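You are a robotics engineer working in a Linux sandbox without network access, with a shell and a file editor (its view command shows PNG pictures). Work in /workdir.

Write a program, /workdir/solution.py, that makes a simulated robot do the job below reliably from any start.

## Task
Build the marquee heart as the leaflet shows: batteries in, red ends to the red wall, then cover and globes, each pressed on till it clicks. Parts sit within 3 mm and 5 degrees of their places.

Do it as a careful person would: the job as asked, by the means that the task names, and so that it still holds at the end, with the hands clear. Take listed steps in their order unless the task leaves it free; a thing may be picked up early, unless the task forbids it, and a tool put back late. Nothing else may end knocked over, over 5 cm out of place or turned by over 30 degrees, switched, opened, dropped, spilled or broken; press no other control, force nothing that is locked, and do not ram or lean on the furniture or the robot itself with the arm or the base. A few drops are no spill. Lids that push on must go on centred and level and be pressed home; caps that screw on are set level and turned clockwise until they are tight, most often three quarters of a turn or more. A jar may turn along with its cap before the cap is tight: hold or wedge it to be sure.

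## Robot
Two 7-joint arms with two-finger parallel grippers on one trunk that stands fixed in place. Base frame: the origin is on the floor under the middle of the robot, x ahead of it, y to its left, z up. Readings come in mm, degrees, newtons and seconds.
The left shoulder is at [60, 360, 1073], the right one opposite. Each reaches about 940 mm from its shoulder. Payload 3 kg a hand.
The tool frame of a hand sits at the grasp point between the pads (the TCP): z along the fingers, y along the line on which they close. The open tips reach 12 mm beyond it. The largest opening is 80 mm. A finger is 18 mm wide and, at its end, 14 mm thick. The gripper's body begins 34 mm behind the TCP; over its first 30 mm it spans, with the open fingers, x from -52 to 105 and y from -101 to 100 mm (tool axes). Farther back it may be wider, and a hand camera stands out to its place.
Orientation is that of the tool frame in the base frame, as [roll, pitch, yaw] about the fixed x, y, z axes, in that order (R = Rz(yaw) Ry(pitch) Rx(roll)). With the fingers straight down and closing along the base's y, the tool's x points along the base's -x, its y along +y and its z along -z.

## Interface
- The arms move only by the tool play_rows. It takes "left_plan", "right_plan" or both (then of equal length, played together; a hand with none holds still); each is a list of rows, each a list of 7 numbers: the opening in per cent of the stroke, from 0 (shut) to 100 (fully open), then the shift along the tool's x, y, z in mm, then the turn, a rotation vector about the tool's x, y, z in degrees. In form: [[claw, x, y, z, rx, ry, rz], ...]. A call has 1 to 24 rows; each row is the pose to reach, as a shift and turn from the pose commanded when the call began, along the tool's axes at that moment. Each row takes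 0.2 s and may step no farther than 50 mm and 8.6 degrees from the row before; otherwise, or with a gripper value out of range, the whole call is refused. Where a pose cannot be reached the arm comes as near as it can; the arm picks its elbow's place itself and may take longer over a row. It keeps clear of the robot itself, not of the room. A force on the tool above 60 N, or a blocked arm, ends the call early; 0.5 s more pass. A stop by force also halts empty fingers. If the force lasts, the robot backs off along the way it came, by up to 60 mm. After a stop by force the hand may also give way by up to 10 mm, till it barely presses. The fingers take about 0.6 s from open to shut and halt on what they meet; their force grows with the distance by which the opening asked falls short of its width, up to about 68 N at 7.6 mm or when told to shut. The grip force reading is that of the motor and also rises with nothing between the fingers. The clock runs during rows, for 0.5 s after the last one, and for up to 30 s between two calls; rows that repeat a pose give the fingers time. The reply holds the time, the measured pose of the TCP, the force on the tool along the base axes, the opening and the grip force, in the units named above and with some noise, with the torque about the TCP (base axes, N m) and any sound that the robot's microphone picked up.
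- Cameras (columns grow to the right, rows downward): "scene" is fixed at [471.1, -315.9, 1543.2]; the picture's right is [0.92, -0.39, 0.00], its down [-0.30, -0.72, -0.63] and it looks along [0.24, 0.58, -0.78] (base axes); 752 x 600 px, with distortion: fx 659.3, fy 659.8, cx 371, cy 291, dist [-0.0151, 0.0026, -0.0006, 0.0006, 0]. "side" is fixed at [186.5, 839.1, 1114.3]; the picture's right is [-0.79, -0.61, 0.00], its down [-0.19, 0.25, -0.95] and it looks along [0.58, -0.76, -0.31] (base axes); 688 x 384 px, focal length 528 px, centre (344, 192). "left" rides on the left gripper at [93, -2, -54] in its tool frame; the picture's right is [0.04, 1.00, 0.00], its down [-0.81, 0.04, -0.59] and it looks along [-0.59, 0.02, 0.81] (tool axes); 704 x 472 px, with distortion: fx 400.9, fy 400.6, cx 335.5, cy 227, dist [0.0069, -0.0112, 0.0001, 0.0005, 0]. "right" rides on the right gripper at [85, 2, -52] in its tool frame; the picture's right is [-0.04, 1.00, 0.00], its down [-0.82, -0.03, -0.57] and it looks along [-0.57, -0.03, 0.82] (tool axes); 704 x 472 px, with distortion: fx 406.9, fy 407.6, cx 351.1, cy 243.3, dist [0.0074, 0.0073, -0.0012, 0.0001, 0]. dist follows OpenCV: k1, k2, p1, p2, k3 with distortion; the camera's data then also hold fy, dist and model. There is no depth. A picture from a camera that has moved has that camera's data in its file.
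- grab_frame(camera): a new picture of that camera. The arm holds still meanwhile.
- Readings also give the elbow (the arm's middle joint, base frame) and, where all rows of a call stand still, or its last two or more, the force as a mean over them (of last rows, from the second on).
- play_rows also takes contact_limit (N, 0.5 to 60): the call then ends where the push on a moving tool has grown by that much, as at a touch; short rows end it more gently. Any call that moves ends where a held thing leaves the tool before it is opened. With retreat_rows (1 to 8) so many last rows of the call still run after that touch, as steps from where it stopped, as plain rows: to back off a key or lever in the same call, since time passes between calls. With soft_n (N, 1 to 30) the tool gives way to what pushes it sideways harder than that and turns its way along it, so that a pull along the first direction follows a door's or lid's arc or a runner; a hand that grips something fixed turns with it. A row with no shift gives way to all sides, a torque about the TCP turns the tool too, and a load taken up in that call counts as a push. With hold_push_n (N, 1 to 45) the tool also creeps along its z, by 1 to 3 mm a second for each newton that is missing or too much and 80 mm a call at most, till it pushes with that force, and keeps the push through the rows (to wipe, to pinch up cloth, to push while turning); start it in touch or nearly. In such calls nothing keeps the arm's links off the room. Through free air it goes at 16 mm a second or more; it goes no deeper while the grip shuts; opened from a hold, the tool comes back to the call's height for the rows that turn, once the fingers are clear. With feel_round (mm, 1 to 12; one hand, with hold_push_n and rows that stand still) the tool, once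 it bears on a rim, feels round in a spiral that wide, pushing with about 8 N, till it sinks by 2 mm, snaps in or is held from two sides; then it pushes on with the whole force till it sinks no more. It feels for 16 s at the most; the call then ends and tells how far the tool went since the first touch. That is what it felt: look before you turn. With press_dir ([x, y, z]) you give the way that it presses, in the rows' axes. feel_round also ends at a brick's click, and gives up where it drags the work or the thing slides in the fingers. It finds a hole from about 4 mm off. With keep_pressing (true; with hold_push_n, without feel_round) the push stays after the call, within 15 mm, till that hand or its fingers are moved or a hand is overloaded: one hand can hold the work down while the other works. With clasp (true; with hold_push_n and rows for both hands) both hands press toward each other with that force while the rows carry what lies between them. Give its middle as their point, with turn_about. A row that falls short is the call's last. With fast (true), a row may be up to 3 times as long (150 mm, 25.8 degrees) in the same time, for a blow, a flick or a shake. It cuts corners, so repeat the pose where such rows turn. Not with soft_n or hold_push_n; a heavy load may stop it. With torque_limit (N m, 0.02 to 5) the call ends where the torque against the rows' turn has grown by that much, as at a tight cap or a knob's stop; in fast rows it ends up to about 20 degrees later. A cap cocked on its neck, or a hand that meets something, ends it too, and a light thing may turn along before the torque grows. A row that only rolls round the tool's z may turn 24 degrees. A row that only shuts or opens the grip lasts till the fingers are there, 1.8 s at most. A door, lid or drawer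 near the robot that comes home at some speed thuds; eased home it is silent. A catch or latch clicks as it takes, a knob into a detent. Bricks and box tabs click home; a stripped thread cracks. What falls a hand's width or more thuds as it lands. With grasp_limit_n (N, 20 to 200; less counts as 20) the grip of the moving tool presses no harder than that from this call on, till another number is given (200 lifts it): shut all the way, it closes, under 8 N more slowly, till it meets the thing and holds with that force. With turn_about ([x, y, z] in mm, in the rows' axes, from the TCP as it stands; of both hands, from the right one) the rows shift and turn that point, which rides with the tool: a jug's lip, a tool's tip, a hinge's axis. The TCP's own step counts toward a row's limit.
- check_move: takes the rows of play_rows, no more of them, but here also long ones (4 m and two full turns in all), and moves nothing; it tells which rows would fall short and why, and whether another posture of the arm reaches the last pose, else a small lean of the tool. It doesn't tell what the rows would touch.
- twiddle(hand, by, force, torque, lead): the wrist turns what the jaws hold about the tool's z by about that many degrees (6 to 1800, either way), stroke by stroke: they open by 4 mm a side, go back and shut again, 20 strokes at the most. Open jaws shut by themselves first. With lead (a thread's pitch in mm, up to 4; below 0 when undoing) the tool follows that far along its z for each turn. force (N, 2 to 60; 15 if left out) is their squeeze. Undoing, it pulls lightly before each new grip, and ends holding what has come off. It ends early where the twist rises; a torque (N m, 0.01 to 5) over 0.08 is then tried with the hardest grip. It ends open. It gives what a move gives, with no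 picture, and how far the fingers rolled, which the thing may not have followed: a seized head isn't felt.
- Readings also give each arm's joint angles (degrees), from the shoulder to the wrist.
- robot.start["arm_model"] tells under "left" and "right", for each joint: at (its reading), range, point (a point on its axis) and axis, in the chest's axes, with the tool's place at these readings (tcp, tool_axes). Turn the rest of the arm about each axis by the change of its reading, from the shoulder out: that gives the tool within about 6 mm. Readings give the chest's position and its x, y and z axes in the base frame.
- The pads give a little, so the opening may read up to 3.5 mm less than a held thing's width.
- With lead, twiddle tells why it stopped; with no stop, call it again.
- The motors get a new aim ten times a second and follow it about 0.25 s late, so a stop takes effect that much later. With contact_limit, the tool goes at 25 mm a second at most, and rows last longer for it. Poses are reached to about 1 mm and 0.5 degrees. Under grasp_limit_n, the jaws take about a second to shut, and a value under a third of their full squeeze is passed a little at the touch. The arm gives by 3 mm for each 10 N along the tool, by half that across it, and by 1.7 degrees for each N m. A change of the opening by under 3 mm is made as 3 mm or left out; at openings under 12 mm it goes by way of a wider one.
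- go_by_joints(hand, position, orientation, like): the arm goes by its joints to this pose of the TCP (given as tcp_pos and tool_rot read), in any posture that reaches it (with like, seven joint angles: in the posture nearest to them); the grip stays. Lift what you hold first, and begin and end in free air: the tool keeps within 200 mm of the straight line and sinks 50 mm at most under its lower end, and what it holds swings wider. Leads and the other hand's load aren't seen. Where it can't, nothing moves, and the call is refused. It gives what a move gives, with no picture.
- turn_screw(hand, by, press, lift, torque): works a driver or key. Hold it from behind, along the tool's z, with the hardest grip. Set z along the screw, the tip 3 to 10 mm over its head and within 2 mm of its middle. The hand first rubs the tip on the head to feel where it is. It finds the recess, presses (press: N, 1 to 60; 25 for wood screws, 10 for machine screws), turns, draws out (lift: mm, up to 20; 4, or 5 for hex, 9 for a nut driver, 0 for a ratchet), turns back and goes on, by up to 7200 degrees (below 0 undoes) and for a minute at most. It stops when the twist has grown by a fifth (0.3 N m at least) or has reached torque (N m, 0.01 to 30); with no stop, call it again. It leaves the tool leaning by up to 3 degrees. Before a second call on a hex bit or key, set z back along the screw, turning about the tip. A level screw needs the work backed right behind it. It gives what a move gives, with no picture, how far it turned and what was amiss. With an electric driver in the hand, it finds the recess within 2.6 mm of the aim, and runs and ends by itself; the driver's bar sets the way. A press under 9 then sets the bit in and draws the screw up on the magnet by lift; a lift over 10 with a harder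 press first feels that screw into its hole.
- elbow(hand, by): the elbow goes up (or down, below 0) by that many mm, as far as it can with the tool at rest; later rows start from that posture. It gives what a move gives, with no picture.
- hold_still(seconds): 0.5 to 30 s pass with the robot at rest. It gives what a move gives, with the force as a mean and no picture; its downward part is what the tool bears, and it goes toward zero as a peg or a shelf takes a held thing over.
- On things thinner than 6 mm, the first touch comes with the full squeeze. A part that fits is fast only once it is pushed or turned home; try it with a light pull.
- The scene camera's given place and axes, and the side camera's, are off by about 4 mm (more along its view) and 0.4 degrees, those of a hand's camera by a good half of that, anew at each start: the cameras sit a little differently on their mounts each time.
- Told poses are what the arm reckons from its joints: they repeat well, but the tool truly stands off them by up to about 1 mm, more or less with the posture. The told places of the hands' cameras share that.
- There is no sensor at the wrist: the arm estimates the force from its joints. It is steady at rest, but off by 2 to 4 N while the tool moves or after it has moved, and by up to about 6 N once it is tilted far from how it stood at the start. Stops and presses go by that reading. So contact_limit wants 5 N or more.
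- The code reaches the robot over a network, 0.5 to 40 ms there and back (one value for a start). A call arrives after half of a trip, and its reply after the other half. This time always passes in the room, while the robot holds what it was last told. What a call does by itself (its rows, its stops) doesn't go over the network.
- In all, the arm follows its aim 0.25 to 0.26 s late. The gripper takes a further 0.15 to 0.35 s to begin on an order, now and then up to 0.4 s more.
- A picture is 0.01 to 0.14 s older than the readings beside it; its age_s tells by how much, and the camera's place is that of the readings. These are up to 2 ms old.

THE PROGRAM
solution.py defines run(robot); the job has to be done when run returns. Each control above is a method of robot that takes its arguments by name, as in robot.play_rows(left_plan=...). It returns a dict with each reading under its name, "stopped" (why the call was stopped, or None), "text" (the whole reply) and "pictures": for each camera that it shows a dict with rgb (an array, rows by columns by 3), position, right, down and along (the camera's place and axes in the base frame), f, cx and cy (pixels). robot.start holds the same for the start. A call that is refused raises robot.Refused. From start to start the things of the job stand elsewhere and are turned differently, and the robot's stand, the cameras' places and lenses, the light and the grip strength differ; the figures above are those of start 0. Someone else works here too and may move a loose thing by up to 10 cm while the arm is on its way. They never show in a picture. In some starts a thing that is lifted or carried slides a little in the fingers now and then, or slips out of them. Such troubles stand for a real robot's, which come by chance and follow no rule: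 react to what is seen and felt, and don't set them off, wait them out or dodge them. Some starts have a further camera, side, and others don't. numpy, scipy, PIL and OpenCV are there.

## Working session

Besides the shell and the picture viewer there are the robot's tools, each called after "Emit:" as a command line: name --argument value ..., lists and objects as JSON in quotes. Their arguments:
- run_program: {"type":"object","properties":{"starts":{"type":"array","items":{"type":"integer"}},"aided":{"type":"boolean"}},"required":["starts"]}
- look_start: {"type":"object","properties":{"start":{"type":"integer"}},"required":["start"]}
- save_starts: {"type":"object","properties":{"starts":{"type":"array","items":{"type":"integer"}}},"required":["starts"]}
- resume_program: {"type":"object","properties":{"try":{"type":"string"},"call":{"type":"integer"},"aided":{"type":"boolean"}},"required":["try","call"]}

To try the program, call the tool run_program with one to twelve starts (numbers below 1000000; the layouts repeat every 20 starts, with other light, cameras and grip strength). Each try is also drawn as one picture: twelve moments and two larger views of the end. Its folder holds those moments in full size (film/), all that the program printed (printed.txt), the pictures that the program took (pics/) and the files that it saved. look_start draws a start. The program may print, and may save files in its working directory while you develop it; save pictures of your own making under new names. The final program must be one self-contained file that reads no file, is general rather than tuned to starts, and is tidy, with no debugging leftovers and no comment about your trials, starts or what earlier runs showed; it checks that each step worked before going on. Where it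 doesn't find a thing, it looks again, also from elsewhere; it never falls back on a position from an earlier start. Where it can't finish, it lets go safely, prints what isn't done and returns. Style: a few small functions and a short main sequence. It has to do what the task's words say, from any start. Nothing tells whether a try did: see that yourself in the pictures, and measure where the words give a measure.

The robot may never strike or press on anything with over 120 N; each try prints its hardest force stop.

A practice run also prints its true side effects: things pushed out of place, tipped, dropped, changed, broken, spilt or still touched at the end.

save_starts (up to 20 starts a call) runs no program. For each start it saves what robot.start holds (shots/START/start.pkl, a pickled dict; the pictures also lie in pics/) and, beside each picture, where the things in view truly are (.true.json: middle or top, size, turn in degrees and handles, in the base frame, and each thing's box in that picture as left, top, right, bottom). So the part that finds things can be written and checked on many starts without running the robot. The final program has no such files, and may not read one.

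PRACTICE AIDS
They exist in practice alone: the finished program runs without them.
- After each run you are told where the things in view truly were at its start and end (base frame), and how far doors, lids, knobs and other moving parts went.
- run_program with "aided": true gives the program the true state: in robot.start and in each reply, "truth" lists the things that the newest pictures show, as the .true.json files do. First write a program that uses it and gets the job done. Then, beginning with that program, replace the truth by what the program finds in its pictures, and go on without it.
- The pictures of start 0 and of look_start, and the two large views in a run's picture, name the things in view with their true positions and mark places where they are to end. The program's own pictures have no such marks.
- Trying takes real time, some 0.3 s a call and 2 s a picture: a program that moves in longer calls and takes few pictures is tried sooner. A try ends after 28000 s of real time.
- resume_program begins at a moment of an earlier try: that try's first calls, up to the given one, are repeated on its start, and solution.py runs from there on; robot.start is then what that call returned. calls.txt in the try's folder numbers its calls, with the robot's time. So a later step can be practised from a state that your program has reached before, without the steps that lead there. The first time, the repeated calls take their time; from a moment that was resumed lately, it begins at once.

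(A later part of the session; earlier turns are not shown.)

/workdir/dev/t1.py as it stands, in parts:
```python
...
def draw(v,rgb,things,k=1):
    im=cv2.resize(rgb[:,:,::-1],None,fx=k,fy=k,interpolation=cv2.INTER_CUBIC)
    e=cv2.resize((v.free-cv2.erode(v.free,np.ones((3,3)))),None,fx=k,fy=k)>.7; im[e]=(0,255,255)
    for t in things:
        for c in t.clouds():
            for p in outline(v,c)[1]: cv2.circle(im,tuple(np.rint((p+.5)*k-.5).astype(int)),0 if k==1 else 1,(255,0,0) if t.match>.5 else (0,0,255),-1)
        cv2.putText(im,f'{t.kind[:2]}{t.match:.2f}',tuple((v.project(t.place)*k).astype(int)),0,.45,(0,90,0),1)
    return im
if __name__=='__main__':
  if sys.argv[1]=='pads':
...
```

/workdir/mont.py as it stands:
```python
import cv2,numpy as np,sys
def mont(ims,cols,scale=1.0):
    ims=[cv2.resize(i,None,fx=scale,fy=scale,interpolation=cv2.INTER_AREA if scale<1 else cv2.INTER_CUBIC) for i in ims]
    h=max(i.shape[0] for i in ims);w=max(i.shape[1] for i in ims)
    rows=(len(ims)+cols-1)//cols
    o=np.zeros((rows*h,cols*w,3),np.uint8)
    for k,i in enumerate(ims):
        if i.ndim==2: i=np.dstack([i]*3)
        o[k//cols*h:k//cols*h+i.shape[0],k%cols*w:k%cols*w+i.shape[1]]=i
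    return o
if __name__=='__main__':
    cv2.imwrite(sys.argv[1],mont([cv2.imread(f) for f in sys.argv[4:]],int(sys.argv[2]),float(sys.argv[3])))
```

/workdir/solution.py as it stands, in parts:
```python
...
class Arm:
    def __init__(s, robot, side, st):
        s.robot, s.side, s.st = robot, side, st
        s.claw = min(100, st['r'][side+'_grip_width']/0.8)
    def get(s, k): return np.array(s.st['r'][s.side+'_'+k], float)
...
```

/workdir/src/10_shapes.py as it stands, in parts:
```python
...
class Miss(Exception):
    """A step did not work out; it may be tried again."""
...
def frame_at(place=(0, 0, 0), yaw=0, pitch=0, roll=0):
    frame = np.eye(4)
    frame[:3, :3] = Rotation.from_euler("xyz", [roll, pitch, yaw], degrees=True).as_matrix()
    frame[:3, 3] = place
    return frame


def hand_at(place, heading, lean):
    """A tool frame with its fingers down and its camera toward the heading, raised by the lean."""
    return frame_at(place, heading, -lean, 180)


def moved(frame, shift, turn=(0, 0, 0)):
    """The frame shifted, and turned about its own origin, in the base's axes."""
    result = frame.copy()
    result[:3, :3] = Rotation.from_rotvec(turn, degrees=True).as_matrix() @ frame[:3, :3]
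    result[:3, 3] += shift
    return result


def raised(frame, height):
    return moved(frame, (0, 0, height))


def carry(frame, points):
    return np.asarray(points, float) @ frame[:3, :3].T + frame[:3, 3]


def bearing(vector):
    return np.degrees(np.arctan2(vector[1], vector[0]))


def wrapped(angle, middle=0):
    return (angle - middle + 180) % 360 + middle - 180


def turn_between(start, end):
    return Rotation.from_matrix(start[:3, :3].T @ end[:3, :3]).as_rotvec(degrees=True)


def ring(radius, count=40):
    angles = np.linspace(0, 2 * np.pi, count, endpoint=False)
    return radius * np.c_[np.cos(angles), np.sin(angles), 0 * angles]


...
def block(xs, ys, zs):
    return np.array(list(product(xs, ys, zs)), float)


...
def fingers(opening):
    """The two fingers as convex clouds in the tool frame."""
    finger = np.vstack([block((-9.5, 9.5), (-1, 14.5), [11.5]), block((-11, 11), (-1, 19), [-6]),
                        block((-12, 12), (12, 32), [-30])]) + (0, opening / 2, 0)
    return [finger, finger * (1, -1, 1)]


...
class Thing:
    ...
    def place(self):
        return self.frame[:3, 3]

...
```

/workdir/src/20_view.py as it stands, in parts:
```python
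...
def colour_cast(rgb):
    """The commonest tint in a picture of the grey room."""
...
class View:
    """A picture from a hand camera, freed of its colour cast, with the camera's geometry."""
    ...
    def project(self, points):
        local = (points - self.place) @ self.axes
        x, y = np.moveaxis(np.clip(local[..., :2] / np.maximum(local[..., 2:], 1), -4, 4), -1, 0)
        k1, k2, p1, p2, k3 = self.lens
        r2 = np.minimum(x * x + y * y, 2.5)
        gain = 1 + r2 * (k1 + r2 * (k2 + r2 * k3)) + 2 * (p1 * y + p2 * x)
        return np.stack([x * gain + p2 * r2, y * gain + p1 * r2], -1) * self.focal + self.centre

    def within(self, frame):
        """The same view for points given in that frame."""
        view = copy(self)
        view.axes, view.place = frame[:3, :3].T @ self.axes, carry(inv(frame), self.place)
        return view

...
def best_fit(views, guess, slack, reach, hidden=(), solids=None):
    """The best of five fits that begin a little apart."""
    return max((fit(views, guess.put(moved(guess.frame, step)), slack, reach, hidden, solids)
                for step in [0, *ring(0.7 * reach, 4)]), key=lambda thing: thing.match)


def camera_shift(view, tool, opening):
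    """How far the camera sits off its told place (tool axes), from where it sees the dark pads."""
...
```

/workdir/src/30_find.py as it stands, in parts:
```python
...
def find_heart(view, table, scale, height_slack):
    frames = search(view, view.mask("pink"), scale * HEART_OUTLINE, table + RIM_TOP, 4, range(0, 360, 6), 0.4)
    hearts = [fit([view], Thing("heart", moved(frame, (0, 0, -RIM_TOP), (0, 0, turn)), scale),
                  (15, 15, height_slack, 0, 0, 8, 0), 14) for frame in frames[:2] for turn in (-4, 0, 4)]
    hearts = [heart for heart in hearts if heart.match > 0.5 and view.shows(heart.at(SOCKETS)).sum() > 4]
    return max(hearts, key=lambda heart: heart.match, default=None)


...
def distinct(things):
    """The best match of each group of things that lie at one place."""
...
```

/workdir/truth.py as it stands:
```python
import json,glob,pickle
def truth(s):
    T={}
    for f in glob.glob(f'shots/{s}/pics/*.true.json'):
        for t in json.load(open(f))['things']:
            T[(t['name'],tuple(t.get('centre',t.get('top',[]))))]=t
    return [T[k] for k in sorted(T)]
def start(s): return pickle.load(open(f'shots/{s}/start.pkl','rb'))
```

```bash
cd /workdir && cat > src/40_arm.py <<'E'
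# ---------------------------------------------------------------- an arm

FULL_OPEN, TIP = 80, 12
GIVE, SPREAD = 0.3, 0.12  # mm for each newton of a downward push: upward, and away from the shoulder


class Arm:
    def __init__(self, robot, side):
        self.robot, self.side, self.reply = robot, side, robot.start
        self.sign = 1 if side == "left" else -1
        self.shoulder = np.array(robot.start["chest position"]) + (60, 360 * self.sign, 0)
        self.opening, self.sounds = FULL_OPEN, ""
        self.cast, self.shift = np.ones(3), np.zeros(3)

    def reading(self, name):
        return np.array(self.reply[f"{self.side}_{name}"], float)

    @property
    def tool(self):
        return frame_at(self.reading("tcp_pos"), *self.reading("tool_rot")[::-1])

    @property
    def push(self):
        return self.reading("wrist_force")[2]

    def outward(self, place):
        return bearing(place - self.shoulder)

    def twist(self, tool):
        """How far the wrist is wound up from where the camera points away from the shoulder."""
        return wrapped(self.sign * (bearing(tool[:, 0]) - self.outward(tool[:3, 3])), 135)

    def stretch(self, tool):
        """The distance from the shoulder to the wrist, which lies 88 mm off the tool's axis."""
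        x, y, z = carry(inv(tool), self.shoulder)
        return np.hypot(np.hypot(x, y) - 88, z + 207)

    def play(self, frames, **limits):
        """Plays one row for each frame; tells whether they ran to their end."""
        tool = self.tool
        rows = [np.r_[100 * self.opening / FULL_OPEN, carry(inv(tool), frame[:3, 3]), turn_between(tool, frame)].tolist()
                for frame in frames]
        self.reply = self.robot.play_rows(**{f"{self.side}_plan": rows}, **limits)
        self.sounds += str(self.reply.get("heard") or "")
        return not self.reply["stopped"]

    def glide(self, goal, step=40, **limits):
        """Goes straight to the goal, turning the wrist the way round that it can turn."""
        start = self.tool
        spin = (self.sign * (self.twist(goal) - self.twist(start))
                + wrapped(self.outward(goal[:3, 3]) - self.outward(start[:3, 3])))
        way, tilt = (goal - start)[:3, 3], start[:3, :3] @ turn_between(moved(start, 0, (0, 0, spin)), goal)
        count = int(max(norm(way) / step, (abs(spin) + norm(tilt)) / 7.5)) + 1
        frames = [moved(moved(start, part * way, part * tilt), 0, (0, 0, part * spin))
                  for part in np.arange(1, count + 1)[:20] / count]
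        return self.play(frames, **limits) and (count <= 20 or self.glide(goal, step, **limits))

    def move(self, goal, step=40, **limits):
        if not self.glide(goal, step, **limits):
            raise Miss(f"the {self.side} hand was stopped: {self.reply['stopped']}")

    def settle(self, goal):
        """Moves to the goal and takes out what the arm is off by."""
        for _ in range(3):
            self.move(goal, 20)
            if norm((goal - self.tool)[:2, 3]) < 0.35 and norm(turn_between(self.tool, goal)) < 0.5:
                return
        if norm((goal - self.tool)[:3, 3]) > 2:
            raise Miss(f"the {self.side} hand falls short")

    def travel(self, goal, height):
        """Moves to the goal, crossing the table no lower than that height."""
        if self.tool[2, 3] < height - 3:
            self.move(raised(self.tool, height - self.tool[2, 3]), 20)
        self.move(raised(goal, max(0, height - goal[2, 3])))
        if goal[2, 3] < height:
            self.move(goal, 20)

    def grip(self, opening):
        self.opening = min(opening, FULL_OPEN)
        self.play([self.tool])

    def bear(self, newtons):
        """Changes the downward push of a tool in touch by about that much, without skidding."""
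        way = carry(frame_at(yaw=self.outward(self.tool[:3, 3])), (-SPREAD * newtons, 0, -GIVE * newtons))
        return self.glide(moved(self.tool, way), 1.5)

    def picture(self):
        return self.robot.grab_frame(camera=self.side)["pictures"][self.side]

    def calibrate(self, stations):
        """Measures the camera's colour cast and true place on the way through these poses."""
        casts, shifts = [], []
        for station in stations:
            self.move(station)
            picture = self.picture()
            casts.append(colour_cast(picture["rgb"]))
            shifts.append(camera_shift(View(picture, 0, casts[-1], []), self.tool, self.reading("grip_width"))[0])
        self.cast, self.shift = np.median(casts, 0), np.median(shifts, 0)
        note("shift", self.side, self.shift, np.ptp(shifts, axis=0), self.cast)  #D

    def look(self):
        hidden = [carry(self.tool, finger) for finger in fingers(self.reading("grip_width"))]
        return View(self.picture(), self.tool[:3, :3] @ self.shift, self.cast, hidden)


E
cat > src/50_plan.py <<'E'
# ---------------------------------------------------------------- planning grasps

# depth: how far the fingertips reach below the part's middle; turns: the headings at which the
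# jaws fit the part; period: the turn after which the part looks the same; leans: the best first.
Grasp = namedtuple("Grasp", "depth turns period leans")
GLOBE_GRASP = Grasp(7.5, range(0, 360, 15), 15, (24, 30, 16))
GRASPS = {"battery": Grasp(4.0, (0, 180), 360, (0, 12, 22, -12)),
          "cover": Grasp(3.0, (0, 90, 180, 270), 180, (12, 22, 0, -12)),
          "white": GLOBE_GRASP, "gold": GLOBE_GRASP}
Plan = namedtuple("Plan", "cost arm pick place")
UNFIT = 100  # the cost from which a plan is not safe to play
HAND = np.vstack([block((-17, 17), range(-100, 101, 10), [-34]),
                  block((-52, -40), range(-24, 25, 12), (-52, -70)),
                  block((80, 112), (-25, 0, 25), (-55, -88))])


def width_of(part, tool):
    if part.kind == "cover":
        return 2 * part.scale * COVER_HALF[np.argmax(abs(tool[:3, 1] @ part.frame[:3, :3]))]
    return part.scale * (13.67 if part.kind == "battery" else 2 * BALL)


def hand_on(place, heading, lean, depth):
    """The tool frame whose rounded fingertips reach that far below the place."""
    tool = hand_at(place, heading, lean)
    tips = carry(tool, [(0, 0, TIP), (-5, 0, TIP - 0.7), (5, 0, TIP - 0.7), (-9, 0, TIP - 2.5), (9, 0, TIP - 2.5)])
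    return tool @ frame_at((0, 0, (place[2] - depth - tips[:, 2].min()) / tool[2, 2]))


class Relief:
    """How high things stand on the table, with a wall for the leaflet behind them."""

    CORNER = np.array([200, -1000])

    def __init__(self, heart, things):
        self.heights = np.full((2000, 1000), heart.place[2], np.float32)
        rim = heart.at(HEART_OUTLINE + (0, 0, RIM_TOP))
        clouds = [np.vstack([a + ring(3), b + ring(3)]) for a, b in zip(rim, np.roll(rim, 1, 0))]
        clouds += [cloud for thing in [heart, *things] for cloud in thing.clouds()]
        clouds += [ring(27) + (*thing.place[:2], heart.at((0, 0, FLOOR))[2])
                   for thing in things if thing.kind in ("white", "gold")]
        for cloud in sorted(clouds, key=lambda cloud: cloud[:, 2].max()):
            corners = cv2.convexHull(np.rint(cloud[:, :2] - self.CORNER).astype(np.int32))
            cv2.fillConvexPoly(self.heights, corners, cloud[:, 2].max())
        self.back, self.table = np.vstack(clouds)[:, 0].max() + 15, heart.place[2]

    def room(self, points):
        """The least height of the points above what is under them."""
        columns, rows = np.clip(points[:, :2] - self.CORNER, 0, (999, 1999)).astype(int).T
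        return (points[:, 2] - np.maximum(self.heights[rows, columns], self.table + 2 * (points[:, 0] - self.back))).min()


def pose_cost(arm, tool, width, relief):
    """Grows as the arm nears the end of its reach or turn, or the hand nears other things."""
    twist = arm.twist(tool)
    cost = np.exp((arm.stretch(tool) - 690) / 5) + np.exp((abs(twist - 135) - 155) / 4.5) + abs(twist - 15) / 90
    for margin, weight in ((3, UNFIT), (8, 3)):
        finger = np.vstack([block((-x - margin, 0, x + margin), width / 2 + np.linspace(2, thick + margin, 4), [z])
                            for x, thick, z in ((3, 14, TIP - 1), (7, 15, 8), (9, 19, -6))])
        finger = carry(tool, np.vstack([finger, finger * (1, -1, 1)]))
        finger[:, 2] = np.maximum(finger[:, 2], relief.table + 2)
        cost += weight * (relief.room(finger) < 1)
    return cost + np.exp((1 - relief.room(carry(tool, HAND))) / 3 + 3)


def options(arms, thing, relief):
    """For each arm and way of holding the thing where it is: the least cost and its tool frame."""
    grasp, best = GRASPS[thing.kind], {}
    for arm, (rank, lean), turn in product(arms, enumerate(grasp.leans), grasp.turns):
        tool = hand_on(thing.place, bearing(thing.frame[:, 0]) + turn, lean, grasp.depth)
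        key = arm, lean, turn % grasp.period
        cost = rank / 2 + pose_cost(arm, tool, width_of(thing, tool), relief) if arm.stretch(tool) < 730 else 1e6
        if key not in best or cost < best[key][0]:
            best[key] = cost, tool
    return best


def joined(picks, places):
    return min((Plan(picks[key][0] + places[key][0], key[0], picks[key][1], places[key][1]) for key in picks),
               key=lambda plan: plan.cost)


E
cat > src/60_job.py <<'E'
# ---------------------------------------------------------------- the job

TRAVEL = 105  # the height above the table at which a hand crosses it
ENTRY = {"battery": 10.5, "cover": RIM_TOP + 3.5 - FLOOR, "white": PEG_TOP - DISC_TOP, "gold": PEG_TOP - DISC_TOP}
Seat = namedtuple("Seat", "name kind place")
SEATS = ([Seat(f"battery {i + 1}", "battery", tuple(bay)) for i, bay in enumerate(BAYS)]
         + [Seat("cover", "cover", tuple(COVER_SEAT))]
         + [Seat(f"{colour} globe {i + 1}", colour, tuple(socket + (0, 0, DISC_TOP + NECK)))
            for first, colour in enumerate(("white", "gold")) for i, socket in enumerate(SOCKETS[first::2])])


class Bench:
    def __init__(self, robot):
        self.arms = [Arm(robot, "left"), Arm(robot, "right")]
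        self.heart, self.loose, self.done = None, [], []

    def seated(self, seat):
        return Thing(seat.kind, self.heart.frame @ frame_at(self.heart.scale * np.array(seat.place)), self.heart.scale)

    def go(self, arm, goal):
        for other in self.arms:
            parked = hand_at((600, 560 * other.sign, 1130), 30 * other.sign, 20)
            if other is not arm and norm((parked - other.tool)[:3, 3]) > 20:
                other.travel(parked, other.tool[2, 3] + 60 * (other.tool[2, 3] < 900))
        arm.travel(goal, self.heart.place[2] + TRAVEL if self.heart else 0)

    def look_at(self, arm, place, height, aside=0):
        heading = arm.outward(place)
        tool = hand_at(place + (0, 0, height), heading, 28) @ frame_at((0, aside, 0))
        while arm.stretch(tool) > 690:
            tool = moved(tool, carry(frame_at(yaw=heading), (-10, 0, 0)))
        self.go(arm, tool)
        return arm.look()

    def nearer(self, place):
        return min(self.arms, key=lambda arm: norm(place - arm.shoulder))

    def survey(self):
        views = []
        for arm in self.arms:
            arm.travel(hand_at((700, 230 * arm.sign, 1150), 0, 26), 950)
            views.append(arm.look())
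        hearts = [find_heart(view, 740, 1.0, 25) for view in views]
        heart = self.heart = max(filter(None, hearts), key=lambda heart: heart.match)
        near = [self.look_at(self.nearer(heart.place), heart.place, 190, aside) for aside in (70, -70)]
        heart = fit(near[:1], heart, (20, 20, 30, 0, 0, 5, 0), 12)
        for reach in (8, 2):
            heart = fit(near, heart, (20, 20, 30, 0, 0, 5, 0.1), reach)
        self.heart = heart
        note("heart", heart, views=near)  #D
        self.loose = distinct(thing for view in views for finder in set(FINDERS.values()) for thing in finder(view, heart))
        note("loose", *self.loose, views=views)  #D

    def relief(self, without=None):
        return Relief(self.heart, [part for part in self.loose if part is not without] + list(map(self.seated, self.done)))

    def choose(self, seat):
        """The part for this seat that also leaves the other seats of its kind a part in reach."""
        seats = [seat] + [other for other in SEATS if other.kind == seat.kind and other not in [seat, *self.done]]
        parts = [part for part in self.loose if part.kind == seat.kind][:len(seats)]
        relief = self.relief()
        places = [options(self.arms, self.seated(seat), relief) for seat in seats]
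        plans = {part: [joined(picks, place) for place in places]
                 for part in parts for picks in [options(self.arms, part, self.relief(part))]}
        order = min(permutations(parts), key=lambda order: sum(plans[part][i].cost for i, part in enumerate(order)))
        return order[0], plans[order[0]][0]

    def pick(self, part, plan):
        arm, held = plan.arm, inv(plan.pick) @ part.frame
        arm.opening = FULL_OPEN
        self.go(arm, raised(plan.pick, 75))
        views = [arm.look()]
        self.loose.remove(part)
        found = [thing for thing in distinct(FINDERS[part.kind](views[0], self.heart)) if thing.kind == part.kind]
        near = min(found, key=lambda thing: norm(thing.place - part.place))
        note("near", near, norm(near.place - part.place), views=views)  #D
        if part.kind in ("white", "gold"):
            part = part.put(moved(part.frame, near.place - part.place))
        else:
            part = near if near.frame[:, 0] @ part.frame[:, 0] > 0 else near.put(near.frame @ frame_at(yaw=180))
        arm.move(raised(part.frame @ inv(held), 28), 20)
        views.append(arm.look())
        part = fit(views, part, (5, 5, 3, 0, 0, 5 * (part.kind in ("battery", "cover")), 0), 2, solids=SOLIDS[part.kind][:1])
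        note("pick", part, (part.place[2] - self.heart.place[2]) / part.scale, views=views)  #D
        tool = part.frame @ inv(held)
        arm.opening = min(width_of(part, tool) + 8, FULL_OPEN)
        arm.settle(raised(tool, 24))
        arm.grip(arm.opening)
        arm.move(tool, 5, contact_limit=12)
        arm.settle(tool)
        held = inv(arm.tool) @ part.frame
        held[1, 3] = 0
        arm.grip(0)
        note("width", arm.reading("grip_width"), width_of(part, tool))  #D
        arm.move(raised(arm.tool, 20), 7)
        return part.put(held)

    def aim(self, arm, held, seat, tool):
        """Brings the held part over its seat, looking at both."""
        for height in (45, ENTRY[seat.kind] + 7):
            arm.travel(raised(tool, height), self.heart.place[2] + TRAVEL if height == 45 else 0)
            view = arm.look()
            seen = best_fit([view.within(arm.tool)], held, (3, 0.5, 3, 0.5, 3, 0.5, 0), 2.5)
            note("held", seen.place, seen.place - held.place, held.frame[:3, :3] @ turn_between(held.frame, seen.frame), seen.match)  #D
            heart = best_fit([view], self.heart, (8, 8, 1, 0, 0, 4, 0), 4, seen.put(arm.tool @ seen.frame).clouds())
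            note("heart", heart, heart.place - self.heart.place, seen.put(arm.tool @ seen.frame), views=[view])  #D
            self.heart = heart
            goal, now = self.seated(seat).frame, tool @ held.frame
            turn = 0 if seat.kind in ("white", "gold") else (bearing(goal[:, 0]) - bearing(now[:, 0]) + 90) % 180 - 90
            tool = moved(now, (goal - now)[:3, 3], (0, 0, turn)) @ inv(held.frame)
        arm.settle(raised(tool, ENTRY[seat.kind] + 3))
        return tool

    def press(self, arm, rest, tool):
        for _ in range(9):
            note("press", (arm.tool - tool)[:3, 3], arm.push - rest, arm.sounds)  #D
            if arm.sounds or arm.push - rest > 47 or not arm.bear(min(8, 52 - arm.push + rest)):
                break
        arm.bear(min(0, rest - arm.push))
        note("eased", (arm.tool - tool)[:3, 3], arm.push - rest, arm.sounds)  #D

    def install(self, seat):
        part, plan = self.choose(seat)
        arm = plan.arm
        note("==", seat.name, arm.side, plan.cost, [(arm.twist(t), arm.stretch(t)) for t in plan[2:]], np.degrees(np.arcsin(plan.pick[2, 0])))  #D
        held = self.pick(part, plan)
        tool = self.aim(arm, held, seat, plan.place)
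        rest, arm.sounds = arm.push, ""
        short = 6.5 * (seat.name == "battery 2")
        arm.glide(raised(tool, short), 2, contact_limit=10)
        if not short:
            self.press(arm, rest, tool)
        arm.grip(width_of(held, np.eye(4)) + (2.5 if short else 5))
        arm.move(raised(arm.tool, 30), 8)
        if not arm.sounds:
            note("loose in seat", self.seated(seat), views=[arm.look()])  #D
            arm.grip(0)
            top = np.vstack(self.seated(seat).clouds())[:, 2].max()
            tool = hand_on(np.r_[self.seated(seat).place[:2], top], bearing(tool[:, 0]), np.degrees(np.arcsin(tool[2, 0])), 0)
            arm.settle(raised(tool, 12))
            arm.glide(tool, 2, contact_limit=10)
            self.press(arm, rest, tool)
            arm.move(raised(arm.tool, 25), 8)
        arm.grip(FULL_OPEN)
        arm.move(raised(arm.tool, 30))
        view = arm.look()
        self.heart = best_fit([view], self.heart, (8, 8, 0, 0, 0, 4, 0), 6, self.seated(seat).clouds())
        seen = fit([view], self.seated(seat), (5, 5, 0, 0, 0, 0, 0), 3)
        note("after", self.heart, seen, seen.place - self.seated(seat).place, views=[view])  #D
        self.done.append(seat)


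def run(robot):
    bench = Bench(robot)
    for arm in bench.arms:
        arm.move(hand_at((560, 330 * arm.sign, 1120), 180, 0))
    for arm in bench.arms:
        arm.calibrate([hand_at((x, y * arm.sign, 1150), heading * arm.sign, lean)
                       for x, y, heading, lean in ((620, 330, 120, 0), (680, 330, 60, 15), (700, 230, 0, 26))])
    bench.survey()
    for seat in SEATS[:6]:
        bench.install(seat)
E
cat > dev/debug.py <<'E'


# ---- development only
import pickle as _pk, traceback as _tb, time as _time
_LOG = dict(calls=0, t=0, n=0, truth=[], pics=0); _OUT = open("notes.txt", "w")
_NAMES = {'heart': 'marquee heart', 'cover': 'battery cover', 'white': 'white globe', 'gold': 'gold globe', 'battery': 'battery'}
def _fmt(x):
    if isinstance(x, Thing):
        s = f"{x.kind}{_fmt(x.place)} y{bearing(x.frame[:, 0]):.1f} m{x.match:.2f}" + (f" s{x.scale:.3f}" if x.kind == 'heart' else '')
        if abs(x.frame[2, 2]) < .9995: s += f" up{_fmt(x.frame[:3, 2] * 10)}"
        T = [t for t in _LOG['truth'] if t['name'] == _NAMES.get(x.kind) and 'centre' in t]
        if T:
            p = x.at({'heart': (0, 0, 12.75), 'white': (0, 0, -4.93), 'gold': (0, 0, -4.93)}.get(x.kind, (0, 0, 0)))
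            t = min(T, key=lambda t: norm(p - t['centre'])); s += f" err{_fmt(p - t['centre'])}"
        return s
    if isinstance(x, (np.ndarray, list, tuple)) and np.ndim(x): return "[" + " ".join(_fmt(v) for v in x) + "]"
    if isinstance(x, (float, np.floating, np.ndarray)): return f"{x:.2f}" if abs(x) < 1.5 else f"{x:.1f}"
    return str(x)
def note(*a, views=()):
    tags = []
    for v in views:
        tags.append(f"#{v.pic}")
        with open("marks.pkl", "ab") as f: _pk.dump((v.pic, str(a[0]), [(t.kind, t.frame, t.scale, t.match) for t in a if isinstance(t, Thing)]), f)
    print(f"c{_LOG['calls']} t{_LOG['t']:.0f}", *map(_fmt, a), *tags, file=_OUT, flush=True)
_vinit = View.__init__
def _init(self, picture, shift, cast, hidden):
    _vinit(self, picture, shift, cast, hidden); self.pic = _LOG['pics']
    p = dict(picture); p['rgb'] = cv2.imencode('.jpg', p['rgb'][:, :, ::-1], [cv2.IMWRITE_JPEG_QUALITY, 98, cv2.IMWRITE_JPEG_SAMPLING_FACTOR, cv2.IMWRITE_JPEG_SAMPLING_FACTOR_444])[1]
    with open("views.pkl", "ab") as f: _pk.dump((self.pic, p, shift, cast, hidden, _LOG['truth'], _LOG.get('last')), f)
View.__init__ = _init
class _Spy:
    def __init__(s, r): s._r = r; s.start = r.start; s.Refused = r.Refused; s._f = open("moves.txt", "w")
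    def __getattr__(s, n):
        def call(**k):
            r = getattr(s._r, n)(**k); _LOG['calls'] += 1; _LOG['t'] = r.get('t', _LOG['t'])
            if n == 'grab_frame': _LOG['truth'] = r.get('truth') or []; _LOG['pics'] += 1
            else: _LOG['last'] = {a: b for a, b in r.items() if a.startswith(('left_', 'right_'))}
            for h in ('left', 'right'):
                if h + '_plan' in k:
                    print(f"c{_LOG['calls']} t{r['t']}", h[0], len(k[h + '_plan']), _fmt(k[h + '_plan'][-1]), {a: b for a, b in k.items() if 'plan' not in a} or '', '->', *[_fmt(r[h + '_' + q]) for q in ('tcp_pos', 'tool_rot', 'wrist_force', 'grip_width')], 'j7', r[h + '_joint angles'][6], r['stopped'] or '', r.get('heard') or '', file=s._f, flush=True)
            if r.get('heard') not in (None, '', 'snap') or (r.get('stopped') and 'contact_limit' not in k): note('!!', r.get('heard'), r.get('stopped'))
            return r
        return call
_run = run
def run(robot):
    try: _run(_Spy(robot))
    except Exception: note(_tb.format_exc()); print(_tb.format_exc()[-300:])
    note('end cpu', _time.process_time())
E
cat > build.py <<'E'
import sys,glob,re
s=''.join(open(f).read() for f in sorted(glob.glob('/workdir/src/*.py')))
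if 'final' in sys.argv: s=''.join(l for l in s.splitlines(True) if not l.rstrip().endswith('#D'))
else:
    for f in sys.argv[1:]: s+='\n'+open(f).read()
    s+=open('/workdir/dev/debug.py').read()
compile(s,'s','exec'); open('/workdir/solution.py','w').write(s); print(len(s.splitlines()),'lines')
E
python3 build.py; python3 -c "
from truth import start
print([k for k in start(0)])"; df -h /workdir | tail -1
```

```text
835 lines
['stopped', 'text', 't', 'left_tcp_pos', 'left_tool_rot', 'left_wrist_force', 'left_ft_torque', 'left_grip_width', 'left_grip_force', 'left_joint angles', 'left_elbow', 'right_tcp_pos', 'right_tool_rot', 'right_wrist_force', 'right_ft_torque', 'right_grip_width', 'right_grip_force', 'right_joint angles', 'right_elbow', 'chest position', 'chest axes', 'pictures', 'arm_model']
/dev/vda        252G  1.9G   80G   3% /
```

Emit:
run_program --starts '[4]' --aided true

```text
start 4: the program ran to its end; ended at 121 s after 107 calls; force stops 0; side effects: none; picture: runs/006_start4/film.png
truly, at the start (base frame, mm): battery middle [618.0, 28.0, 745.0], turned -137.0 degrees; battery middle [645.0, -1.0, 745.0], turned -137.0 degrees; battery cover middle [485.0, -454.0, 741.0], turned 81.0 degrees; white globe middle [748.0, 53.0, 755.0], turned -92.0 degrees; white globe middle [760.0, -4.0, 755.0], turned -25.0 degrees; white globe middle [806.0, 65.0, 755.0], turned -39.0 degrees; white globe middle [817.0, 7.0, 755.0], turned -91.0 degrees; gold globe middle [632.0, -410.0, 755.0], turned 20.0 degrees; gold globe middle [634.0, -468.0, 755.0], turned 17.0 degrees; gold globe middle [691.0, -408.0, 755.0], turned -31.0 degrees; gold globe middle [693.0, -466.0, 755.0], turned -35.0 degrees; battery rest middle [631.0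, 14.0, 738.0], turned -137.0 degrees; globe holder middle [662.0, -438.0, 736.0], turned -88.0 degrees; marquee heart middle [668.0, -207.0, 743.0], turned -55.0 degrees; globe holder middle [783.0, 30.0, 736.0], turned -79.0 degrees
truly, at the end (base frame, mm): battery middle [683.0, -200.0, 753.0], turned -54.0 degrees; battery middle [662.0, -219.0, 758.0], turned -57.0 degrees; battery cover middle [485.0, -454.0, 741.0], turned 81.0 degrees; white globe middle [748.0, 53.0, 755.0], turned -92.0 degrees; white globe middle [760.0, -4.0, 755.0], turned -25.0 degrees; white globe middle [806.0, 65.0, 755.0], turned -39.0 degrees; white globe middle [817.0, 7.0, 755.0], turned -91.0 degrees; gold globe middle [632.0, -410.0, 755.0], turned 20.0 degrees; gold globe middle [634.0, -468.0, 755.0], turned 17.0 degrees; gold globe middle [691.0, -408.0, 755.0], turned -31.0 degrees; gold globe middle [693.0, -466.0, 755.0], turned -35.0 degrees; marquee heart middle [668.0, -210.0, 743.0], turned -54.0 degrees; globe holder middle [662.0, -438.0, 736.0], turned -88.0 degrees; battery rest middle [632.0, 13.0, 738.0], turned -137.0 degrees; globe holder middle [783.0, 30.0, 736.0], turned -79.0 degrees; leaflet middle [992.0, -328.0, 863.0], turned -120.0 degrees
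truly, parts that move: pink mailer front wall turns from 90 (shut) to 0 (open) degrees: 0 at the start, 0 to 0 on the way, 0 at the end; pink mailer right front ear turns from 90 (shut) to 0 (open) degrees: -0 at the start, -0 to -0 on the way, -0 at the end; pink mailer left front ear turns from 90 (shut) to 0 (open) degrees: -0 at the start, -0 to -0 on the way, -0 at the end; pink mailer left inner wall turns from 90 (shut) to 0 (open) degrees: -0 at the start, -0 to -0 on the way, -0 at the end; pink mailer left wall top turns from 90 (shut) to 0 (open) degrees: -0 at the start, -0 to -0 on the way, -0 at the end; pink mailer left outer wall turns from 90 (shut) to 0 (open) degrees: -0 at the start, -0 to -0 on the way, -0 at the end
    bench.install(seat)
    ~~~~~~~~~~~~~^^^^^^
  File "solution.py", line 748, in install
    part, plan = self.choose(seat)
                 ~~~~~~~~~~~^^^^^^
  File "solution.py", line 691, in choose
    return order[0], plans[order[0]][0]
           ~~~~~^^^
IndexError: tuple index out of range
```

```bash
cd /workdir && cat > dev/v.py <<'E'
"""python3 dev/v.py RUN cols scale n n:zoom ...  overlay of the marks on the program's pictures"""
import sys; sys.path.insert(0,'/workdir'); sys.path.insert(0,'/workdir/dev')
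from t1 import *
def stream(f):
    with open(f,'rb') as h:
        while True:
            try: yield pickle.load(h)
            except EOFError: return
def rundir(r): return sorted(glob.glob(f'/workdir/runs/*_start{r}'))[-1] if str(r).isdigit() else sorted(glob.glob(f'/workdir/runs/{r}*'))[-1]
def load(r,only=None):
    V={}
    for n,p,shift,cast,hidden,T,last in stream(rundir(r)+'/views.pkl'):
        if only is not None and n not in only: continue
        p['rgb']=cv2.imdecode(p['rgb'],1)[:,:,::-1].copy(); v=View(p,shift,cast,hidden); v.rgb=p['rgb']; v.truth=T; v.last=last; V[n]=v
    return V
def marks(r): return [(n,tag,[Thing(*t) for t in ts]) for n,tag,ts in stream(rundir(r)+'/marks.pkl')]
if __name__=='__main__':
    r=sys.argv[1]; ims=[]; M=marks(r)
    V=load(r,[int(a.split(':')[0]) for a in sys.argv[4:]])
    for a in sys.argv[4:]:
        n,*z=a.split(':'); v=V[int(n)]; ts=[t for m,tag,x in M if m==int(n) for t in x]
        k=int(z[0].rstrip('n')) if z else 1
        im=draw(v,v.rgb,[] if z and z[0].endswith('n') else ts,k)
        if k>1:
            x,y=(v.project(ts[-1].place)*k).astype(int) if len(z)<2 else (int(z[1])*k,int(z[2])*k); h,w=v.rgb.shape[:2]
            x=int(np.clip(x-w//2,0,im.shape[1]-w)); y=int(np.clip(y-h//2,0,im.shape[0]-h)); im=im[y:y+h,x:x+w].copy()
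        cv2.putText(im,n,(4,18),0,.6,(0,0,255),2); ims.append(im)
    cv2.imwrite('/workdir/tmp/a.png',mont(ims,int(sys.argv[2]),float(sys.argv[3])))
E
cat runs/006_start4/notes.txt | cut -c1-1000 | head -40; python3 dev/v.py 4 3 .75 7 8 9 11 13 14 19 20 21
```

```text
c8 t14 shift left [-1.8 0.41 1.36] [0.17 0.24 0.19] [0.98 1.00 0.95]
c14 t21 shift right [-0.32 0.84 1.22] [0.45 0.55 0.28] [1.05 1.00 0.94]
c24 t31 heart heart[666.9 -206.5 728.3] y-54.3 m0.96 s1.005 err[-1.13 0.53 -1.9] #9 #10
c24 t31 loose battery[618.2 27.2 742.7] y-137.3 m1.00 err[0.16 -0.83 -2.3] white[749.3 53.3 759.4] y-0.0 m1.00 err[1.29 0.29 -0.51] white[806.9 65.1 760.0] y-0.0 m1.00 err[0.87 0.08 0.02] white[818.6 6.7 758.0] y0.0 m1.00 err[1.6 -0.35 -1.9] gold[692.5 -468.9 756.8] y0.0 m1.00 err[-0.49 -2.9 -3.1] gold[633.0 -471.8 755.4] y-0.0 m1.00 err[-0.97 -3.8 -4.6] gold[690.9 -408.9 759.6] y0.0 m1.00 err[-0.14 -0.85 -0.40] gold[631.4 -411.9 757.3] y-0.0 m1.00 err[-0.56 -1.9 -2.7] battery[645.4 -2.1 742.7] y-136.5 m0.96 err[0.42 -1.11 -2.3] white[760.9 -5.0 758.0] y0.0 m0.96 err[0.92 -0.96 -2.0] #7 #8
c24 t31 == battery 1 right 2.3 [[172.0 602.4] [69.0 564.2]] -0.00
c28 t42 near battery[620.9 30.8 742.6] y-136.4 m0.72 err[2.9 2.8 -2.4] 4.5 #11
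c30 t43 pick battery[620.8 30.6 743.1] y-136.3 m0.67 err[2.8 2.6 -1.9] 14.7 #11 #12
c39 t51 width 12.2 13.7
c44 t57 held [3.5 -0.34 6.6] [4.1 -0.34 -1.9] [-0.00 0.22 0.16] 1.00
c44 t57 heart heart[667.5 -206.7 728.6] y-54.3 m0.91 s1.005 err[-0.45 0.33 -1.6] [0.67 -0.20 0.23] battery[682.9 -199.5 796.8] y-54.0 m1.00 err[-1.05 0.53 -1.23] #13
c46 t58 held [3.6 -0.42 6.8] [4.2 -0.42 -1.8] [-0.00 0.52 0.14] 1.00
c46 t58 heart heart[667.7 -206.5 728.7] y-54.3 m0.88 s1.005 err[-0.25 0.55 -1.5] [0.20 0.22 0.10] battery[685.0 -199.5 770.5] y-54.4 m1.00 err[-0.01 0.50 -1.48] #14
c48 t61 press [0.31 0.20 3.8] 6.6 
c49 t62 press [-0.39 -0.40 1.8] 10.4 
c50 t63 press [-0.19 -0.40 0.87] 9.9 
c51 t64 press [-0.69 -0.50 0.77] 14.7 
c52 t65 press [-0.69 -0.50 0.57] 19.2 
c53 t66 press [-0.69 -0.50 0.57] 23.5 
c54 t67 press [-0.89 -0.50 0.57] 26.1 
c55 t68 press [-1.09 -0.60 -1.23] 25.8 
c56 t69 press [-2.7 -0.90 -4.6] 25.2 snap
c57 t70 eased [-3.5 -0.80 -5.9] 9.8 snap
c62 t76 after heart[666.6 -210.4 728.7] y-54.3 m0.94 s1.005 err[0.57 0.64 -1.5] battery[680.6 -200.3 750.9] y-54.3 m0.91 err[-0.41 0.69 -2.1] [0.16 0.06 0.00] #15
c62 t76 == battery 2 right 105.3 [[167.9 609.1] [67.7 537.8]] 0.00
c66 t80 near battery[649.3 2.2 743.1] y-136.6 m0.70 err[4.3 4.2 -1.9] 5.9 #16
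c68 t82 pick battery[649.2 2.1 743.8] y-136.5 m0.66 err[4.2 4.1 -1.16] 15.1 #16 #17
c76 t89 width 12.2 13.7
c81 t96 held [5.8 -0.63 9.0] [6.0 -0.63 0.51] [0.00 0.14 -0.21] 1.00
c81 t96 heart heart[666.6 -209.9 728.7] y-54.2 m0.93 s1.005 err[0.64 1.09 -1.5] [0.07 0.44 -0.00] battery[662.6 -221.1 795.1] y-53.6 m1.00 err[-0.38 0.91 -0.86] #18
c83 t97 held [5.9 -0.11 8.7] [6.1 -0.11 0.26] [-0.00 0.78 0.09] 1.00
c83 t97 heart heart[666.4 -210.0 728.6] y-54.2 m0.85 s1.005 err[0.42 0.95 -1.6] [-0.22 -0.13 -0.07] battery[661.7 -221.6 767.5] y-54.3 m1.00 err[-0.29 0.39 -0.52] #19
c88 t102 loose in seat battery[657.9 -216.2 750.8] y-54.2 m0.00 err[-6.1 2.8 -7.2] #20
c93 t107 press [0.55 -0.24 7.0] -1.40 
c94 t108 press [-0.25 -0.04 6.8] 4.0 
c95 t109 press [-0.75 -0.34 6.8] 8.3 
c96 t110 press [-0.65 -0.24 6.8] 11.6 
c97 t111 press [-0.55 -0.04 6.7] 15.6 
c98 t112 press [-0.65 -0.04 6.6] 20.5 
c99 t112 press [-0.65 -0.04 6.6] 24.3 
c100 t113 press [-0.75 -0.14 6.5] 27.9 
```

View /workdir/tmp/a.png

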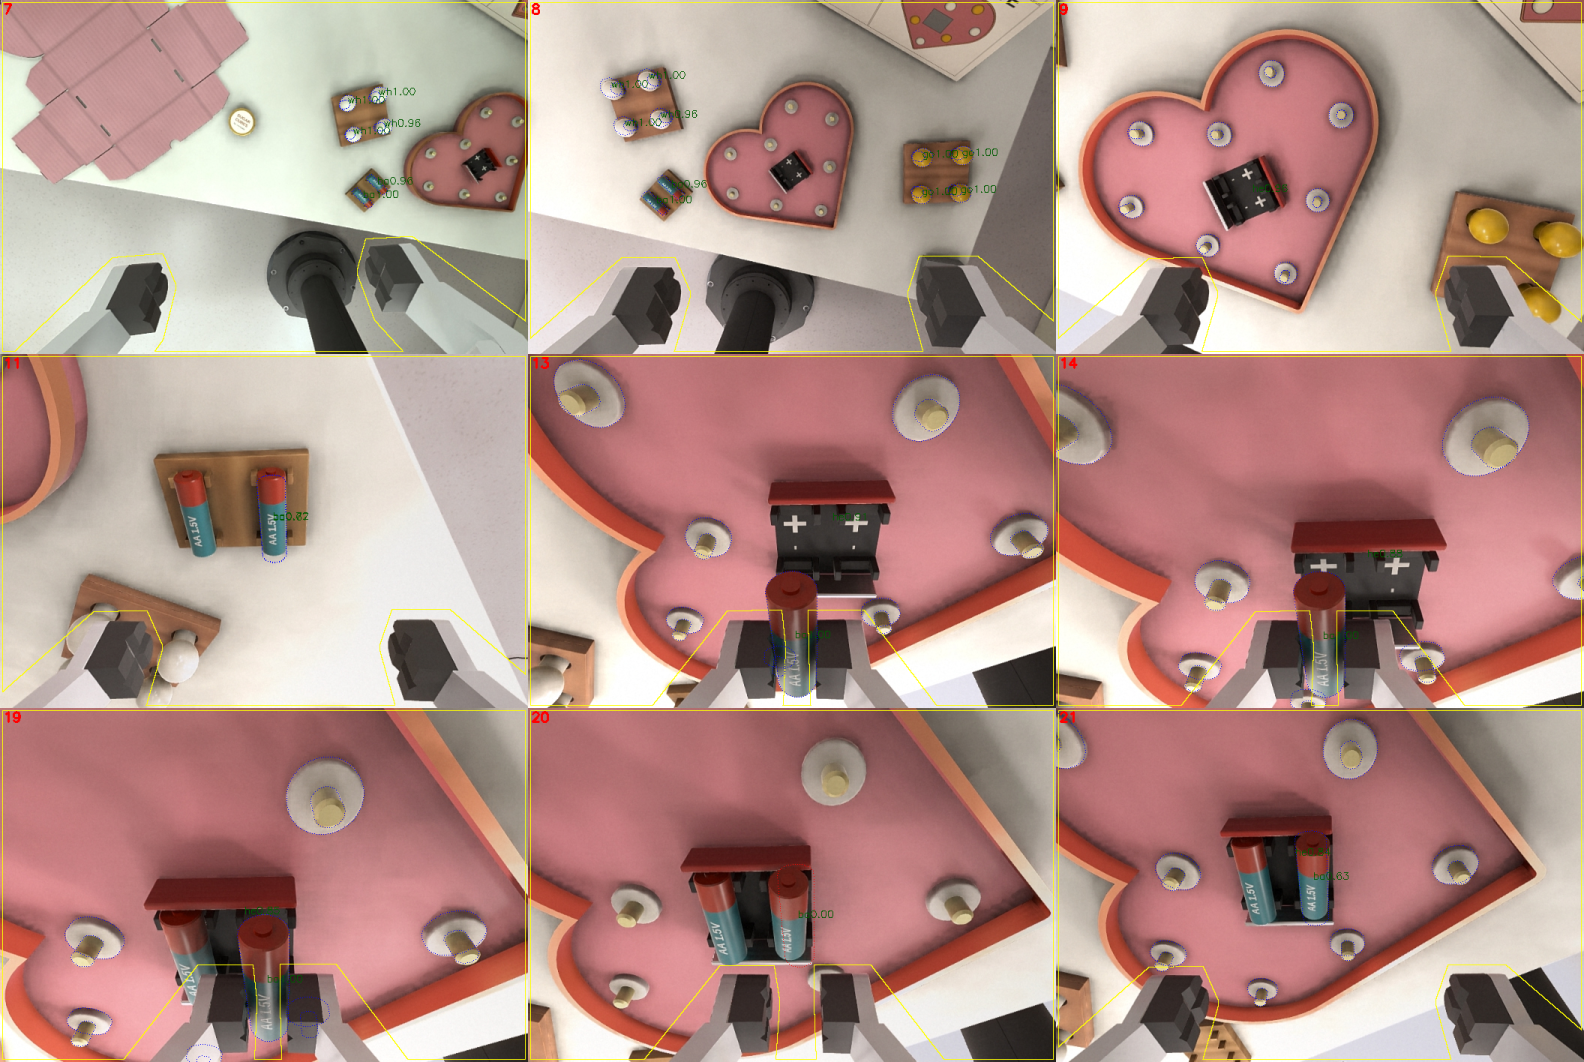

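```bash
cd /workdir && grep -E "^c(4[3-9]|5[0-9]|9[2-9]|10[0-4]) " runs/006_start4/moves.txt | cut -c1-210; cat > dev/t6.py <<'E'
import sys; sys.path.insert(0,'dev')
from v import *
np.set_printoptions(precision=2)
V=load(4); M=marks(4); h=M[0][2][0]
for ns in ([9,10],[9,13],[10,13],[9,10,13],[9,10,14],[8,9],[8,13],[9],[10],[13],[14]):
    g=fit([V[n] for n in ns],Thing('heart',h.frame,1.0),(20,20,30,0,0,5,.1*(len(ns)>1)),2); print(ns,g.place,round(g.scale,4),round(g.match,2))
    g=fit([V[n] for n in ns],Thing('heart',h.frame,1.0),(20,20,30,1,1,5,.1*(len(ns)>1)),2); print('   ',g.place,round(g.scale,4),round(g.match,2),np.degrees(g.frame[:2,2]))
E
python3 dev/t6.py
```

```text
c43 t57.3 r 2 [0.00 0.00 1.35 28.7 -0.00 0.20 -0.10]  -> [680.6 -196.9 803.4] [-179.6 0.00 -54.0] [-0.70 -1.8 0.50] 12.2 j7 -116.4  
c45 t58.3 r 1 [0.00 0.97 -0.59 26.6 -0.40 0.00 0.50]  -> [682.6 -196.8 777.3] [179.7 -0.10 -54.5] [-1.10 -1.00 1.00] 12.2 j7 -115.7  
c47 t59.3 r 1 [0.00 -0.20 0.59 4.4 0.30 -0.10 -0.02]  -> [682.2 -196.8 772.2] [180.0 0.40 -54.5] [-0.20 -1.10 -0.20] 12.2 j7 -116.2  
c48 t61.3 r 7 [0.00 0.13 0.29 12.8 -0.00 0.40 -0.02] {'contact_limit': 10} -> [682.3 -196.8 763.2] [-179.7 -0.30 -54.4] [-0.60 0.40 6.4] 12.6 j7 -115.8  
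c49 t62.2 r 2 [0.00 -0.36 0.91 2.4 0.00 0.00 0.00]  -> [681.6 -197.4 761.2] [-179.7 -0.20 -54.5] [-2.4 -2.2 10.2] 12.6 j7 -115.9  
c50 t63.1 r 2 [0.00 -0.35 0.91 2.4 0.00 0.00 0.00]  -> [681.8 -197.4 760.3] [-179.5 -0.20 -54.5] [0.70 -0.60 9.7] 12.6 j7 -116.0  
c51 t64.0 r 2 [0.00 -0.35 0.92 2.4 0.00 0.00 0.00]  -> [681.3 -197.5 760.2] [-179.4 -0.20 -54.5] [0.90 -2.0 14.5] 12.6 j7 -116.0  
c52 t65.0 r 2 [0.00 -0.35 0.92 2.4 0.00 0.00 0.00]  -> [681.3 -197.5 760.0] [-179.5 -0.40 -54.4] [0.60 -2.1 19.0] 12.6 j7 -115.9  
c53 t65.9 r 2 [0.00 -0.36 0.92 2.4 0.00 0.00 0.00]  -> [681.3 -197.5 760.0] [-179.4 -0.40 -54.4] [-1.30 -3.1 23.3] 12.6 j7 -115.9  
c54 t66.8 r 2 [0.00 -0.36 0.92 2.4 0.00 0.00 0.00]  -> [681.1 -197.5 760.0] [-179.2 -0.40 -54.3] [0.20 -1.8 25.9] 12.6 j7 -116.0  
c55 t67.8 r 2 [0.00 -0.36 0.93 2.4 0.00 0.00 0.00]  -> [680.9 -197.6 758.2] [-179.1 -0.50 -54.5] [3.2 -0.40 25.6] 12.6 j7 -115.8  
c56 t68.7 r 2 [0.00 -0.36 0.93 2.4 0.00 0.00 0.00]  -> [679.3 -197.9 754.8] [-179.2 -0.60 -54.5] [1.8 -0.90 25.0] 12.2 j7 -115.8  snap
c57 t70.4 r 6 [0.00 1.15 -2.9 -7.5 0.00 0.00 0.00]  -> [678.5 -197.8 753.5] [-179.7 -0.30 -54.5] [-0.40 1.10 9.6] 12.2 j7 -115.6  
c58 t72.0 r 1 [23.4 0.00 0.00 -0.00 0.00 0.00 0.00]  -> [678.5 -197.8 753.5] [-179.7 -0.30 -54.5] [-1.5 1.20 1.8] 18.4 j7 -115.6  
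c59 t73.3 r 4 [23.4 0.16 -0.16 -30.0 0.00 0.00 0.00]  -> [676.5 -198.3 778.8] [-179.7 -0.40 -54.5] [-2.4 1.5 -0.40] 18.4 j7 -115.2  
c92 t105.0 r 1 [0.00 -0.49 -0.41 0.24 -0.20 -0.00 -0.13]  -> [657.8 -215.8 780.4] [-179.8 0.00 -54.2] [-1.40 -0.60 2.7] 0.00 j7 -116.5  
c93 t106.9 r 6 [0.00 0.38 0.13 10.7 -0.20 -0.00 -0.03] {'contact_limit': 10} -> [658.5 -216.4 776.7] [-179.8 0.00 -53.9] [-0.90 -1.7 1.7] 0.00 j7 -116.8 stopped in row 6 (right hand): the force on the tool chan
c94 t107.8 r 2 [0.00 -0.37 0.89 2.4 0.00 0.00 0.00]  -> [657.7 -216.2 776.5] [179.9 -0.20 -53.9] [-2.1 -0.80 7.1] 0.00 j7 -116.5  
c95 t108.7 r 2 [0.00 -0.38 0.88 2.4 -0.00 0.00 0.00]  -> [657.2 -216.5 776.5] [-179.9 -0.30 -53.8] [-1.9 0.20 11.4] 0.00 j7 -116.5  
c96 t109.7 r 2 [0.00 -0.38 0.89 2.4 0.00 0.00 0.00]  -> [657.3 -216.4 776.5] [-179.7 -0.40 -53.9] [0.60 0.10 14.7] 0.00 j7 -116.4  
c97 t110.6 r 2 [0.00 -0.39 0.90 2.4 0.00 0.00 0.00]  -> [657.4 -216.2 776.4] [-179.6 -0.50 -53.8] [-0.30 0.20 18.7] 0.00 j7 -116.4  
c98 t111.5 r 2 [0.00 -0.39 0.90 2.4 0.00 0.00 0.00]  -> [657.3 -216.2 776.3] [-179.4 -0.70 -53.8] [1.5 -0.60 23.6] 0.00 j7 -116.3  
c99 t112.5 r 2 [0.00 -0.40 0.91 2.4 0.00 0.00 0.00]  -> [657.3 -216.2 776.3] [-179.3 -0.70 -53.8] [0.20 0.80 27.4] 0.00 j7 -116.3  
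c100 t113.4 r 2 [0.00 -0.40 0.92 2.4 0.00 0.00 0.00]  -> [657.2 -216.3 776.2] [-179.1 -0.90 -53.8] [1.5 0.90 31.0] 0.00 j7 -116.3  
c101 t114.3 r 2 [0.00 -0.41 0.92 2.4 0.00 0.00 0.00]  -> [657.1 -216.2 776.1] [-178.9 -1.00 -53.8] [1.00 0.00 36.4] 0.00 j7 -116.2  
c102 t115.3 r 2 [0.00 -0.41 0.93 2.4 0.00 0.00 0.00]  -> [657.0 -216.3 776.1] [-178.7 -1.10 -53.7] [2.2 1.5 39.7] 0.00 j7 -116.2  
c103 t117.4 r 8 [0.00 1.9 -4.3 -10.9 0.00 0.00 0.00]  -> [657.3 -216.2 776.3] [-179.5 -0.60 -53.9] [0.70 0.10 22.7] 0.00 j7 -116.1  
c104 t118.7 r 4 [0.00 0.26 -0.22 -25.0 0.00 0.00 0.00]  -> [653.8 -217.7 790.4] [179.8 0.00 -53.9] [-2.6 -0.90 -0.40] 0.00 j7 -116.0  
[9, 10] [ 666.89 -206.46  728.36] 1.0048 0.96
    [ 666.86 -206.58  728.28] 1.0048 0.97 [0.14 0.53]
[9, 13] [ 667.61 -206.81  728.9 ] 1.0025 0.83
    [ 667.75 -206.9   729.16] 1.0011 0.83 [ 0.22 -0.  ]
[10, 13] [ 667.26 -206.5   728.24] 1.008 0.89
    [ 667.29 -206.48  728.32] 1.008 0.91 [ 0.18 -0.07]
[9, 10, 13] [ 667.22 -206.52  728.32] 1.0075 0.85
    [ 667.25 -206.51  728.37] 1.0074 0.85 [ 0.12 -0.03]
[9, 10, 14] [ 667.01 -206.4   728.55] 1.0046 0.74
    [ 667.19 -206.36  728.64] 1.0047 0.78 [ 0.24 -0.26]
[8, 9] [ 667.67 -207.32  731.59] 0.9906 0.95
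    [ 667.66 -207.38  731.67] 0.9909 0.95 [0.09 0.38]
[8, 13] [ 667.98 -207.19  729.58] 0.997 0.88
    [ 668.02 -207.19  729.69] 0.9969 0.89 [ 0.23 -0.04]
[9] [ 666.99 -206.64  728.75] 1.0 0.96
    [ 667.   -206.72  728.96] 1.0 0.96 [0.16 0.38]
[10] [ 667.17 -206.04  730.06] 1.0 0.98
    [ 667.14 -206.09  730.06] 1.0 0.97 [0.14 0.25]
[13] [ 667.84 -206.98  729.19] 1.0 0.87
    [ 667.86 -206.98  729.3 ] 1.0 0.89 [ 0.25 -0.01]
[14] [ 668.06 -206.76  729.13] 1.0 0.84
    [ 668.05 -206.75  729.36] 1.0 0.9 [ 0.28 -0.06]
```

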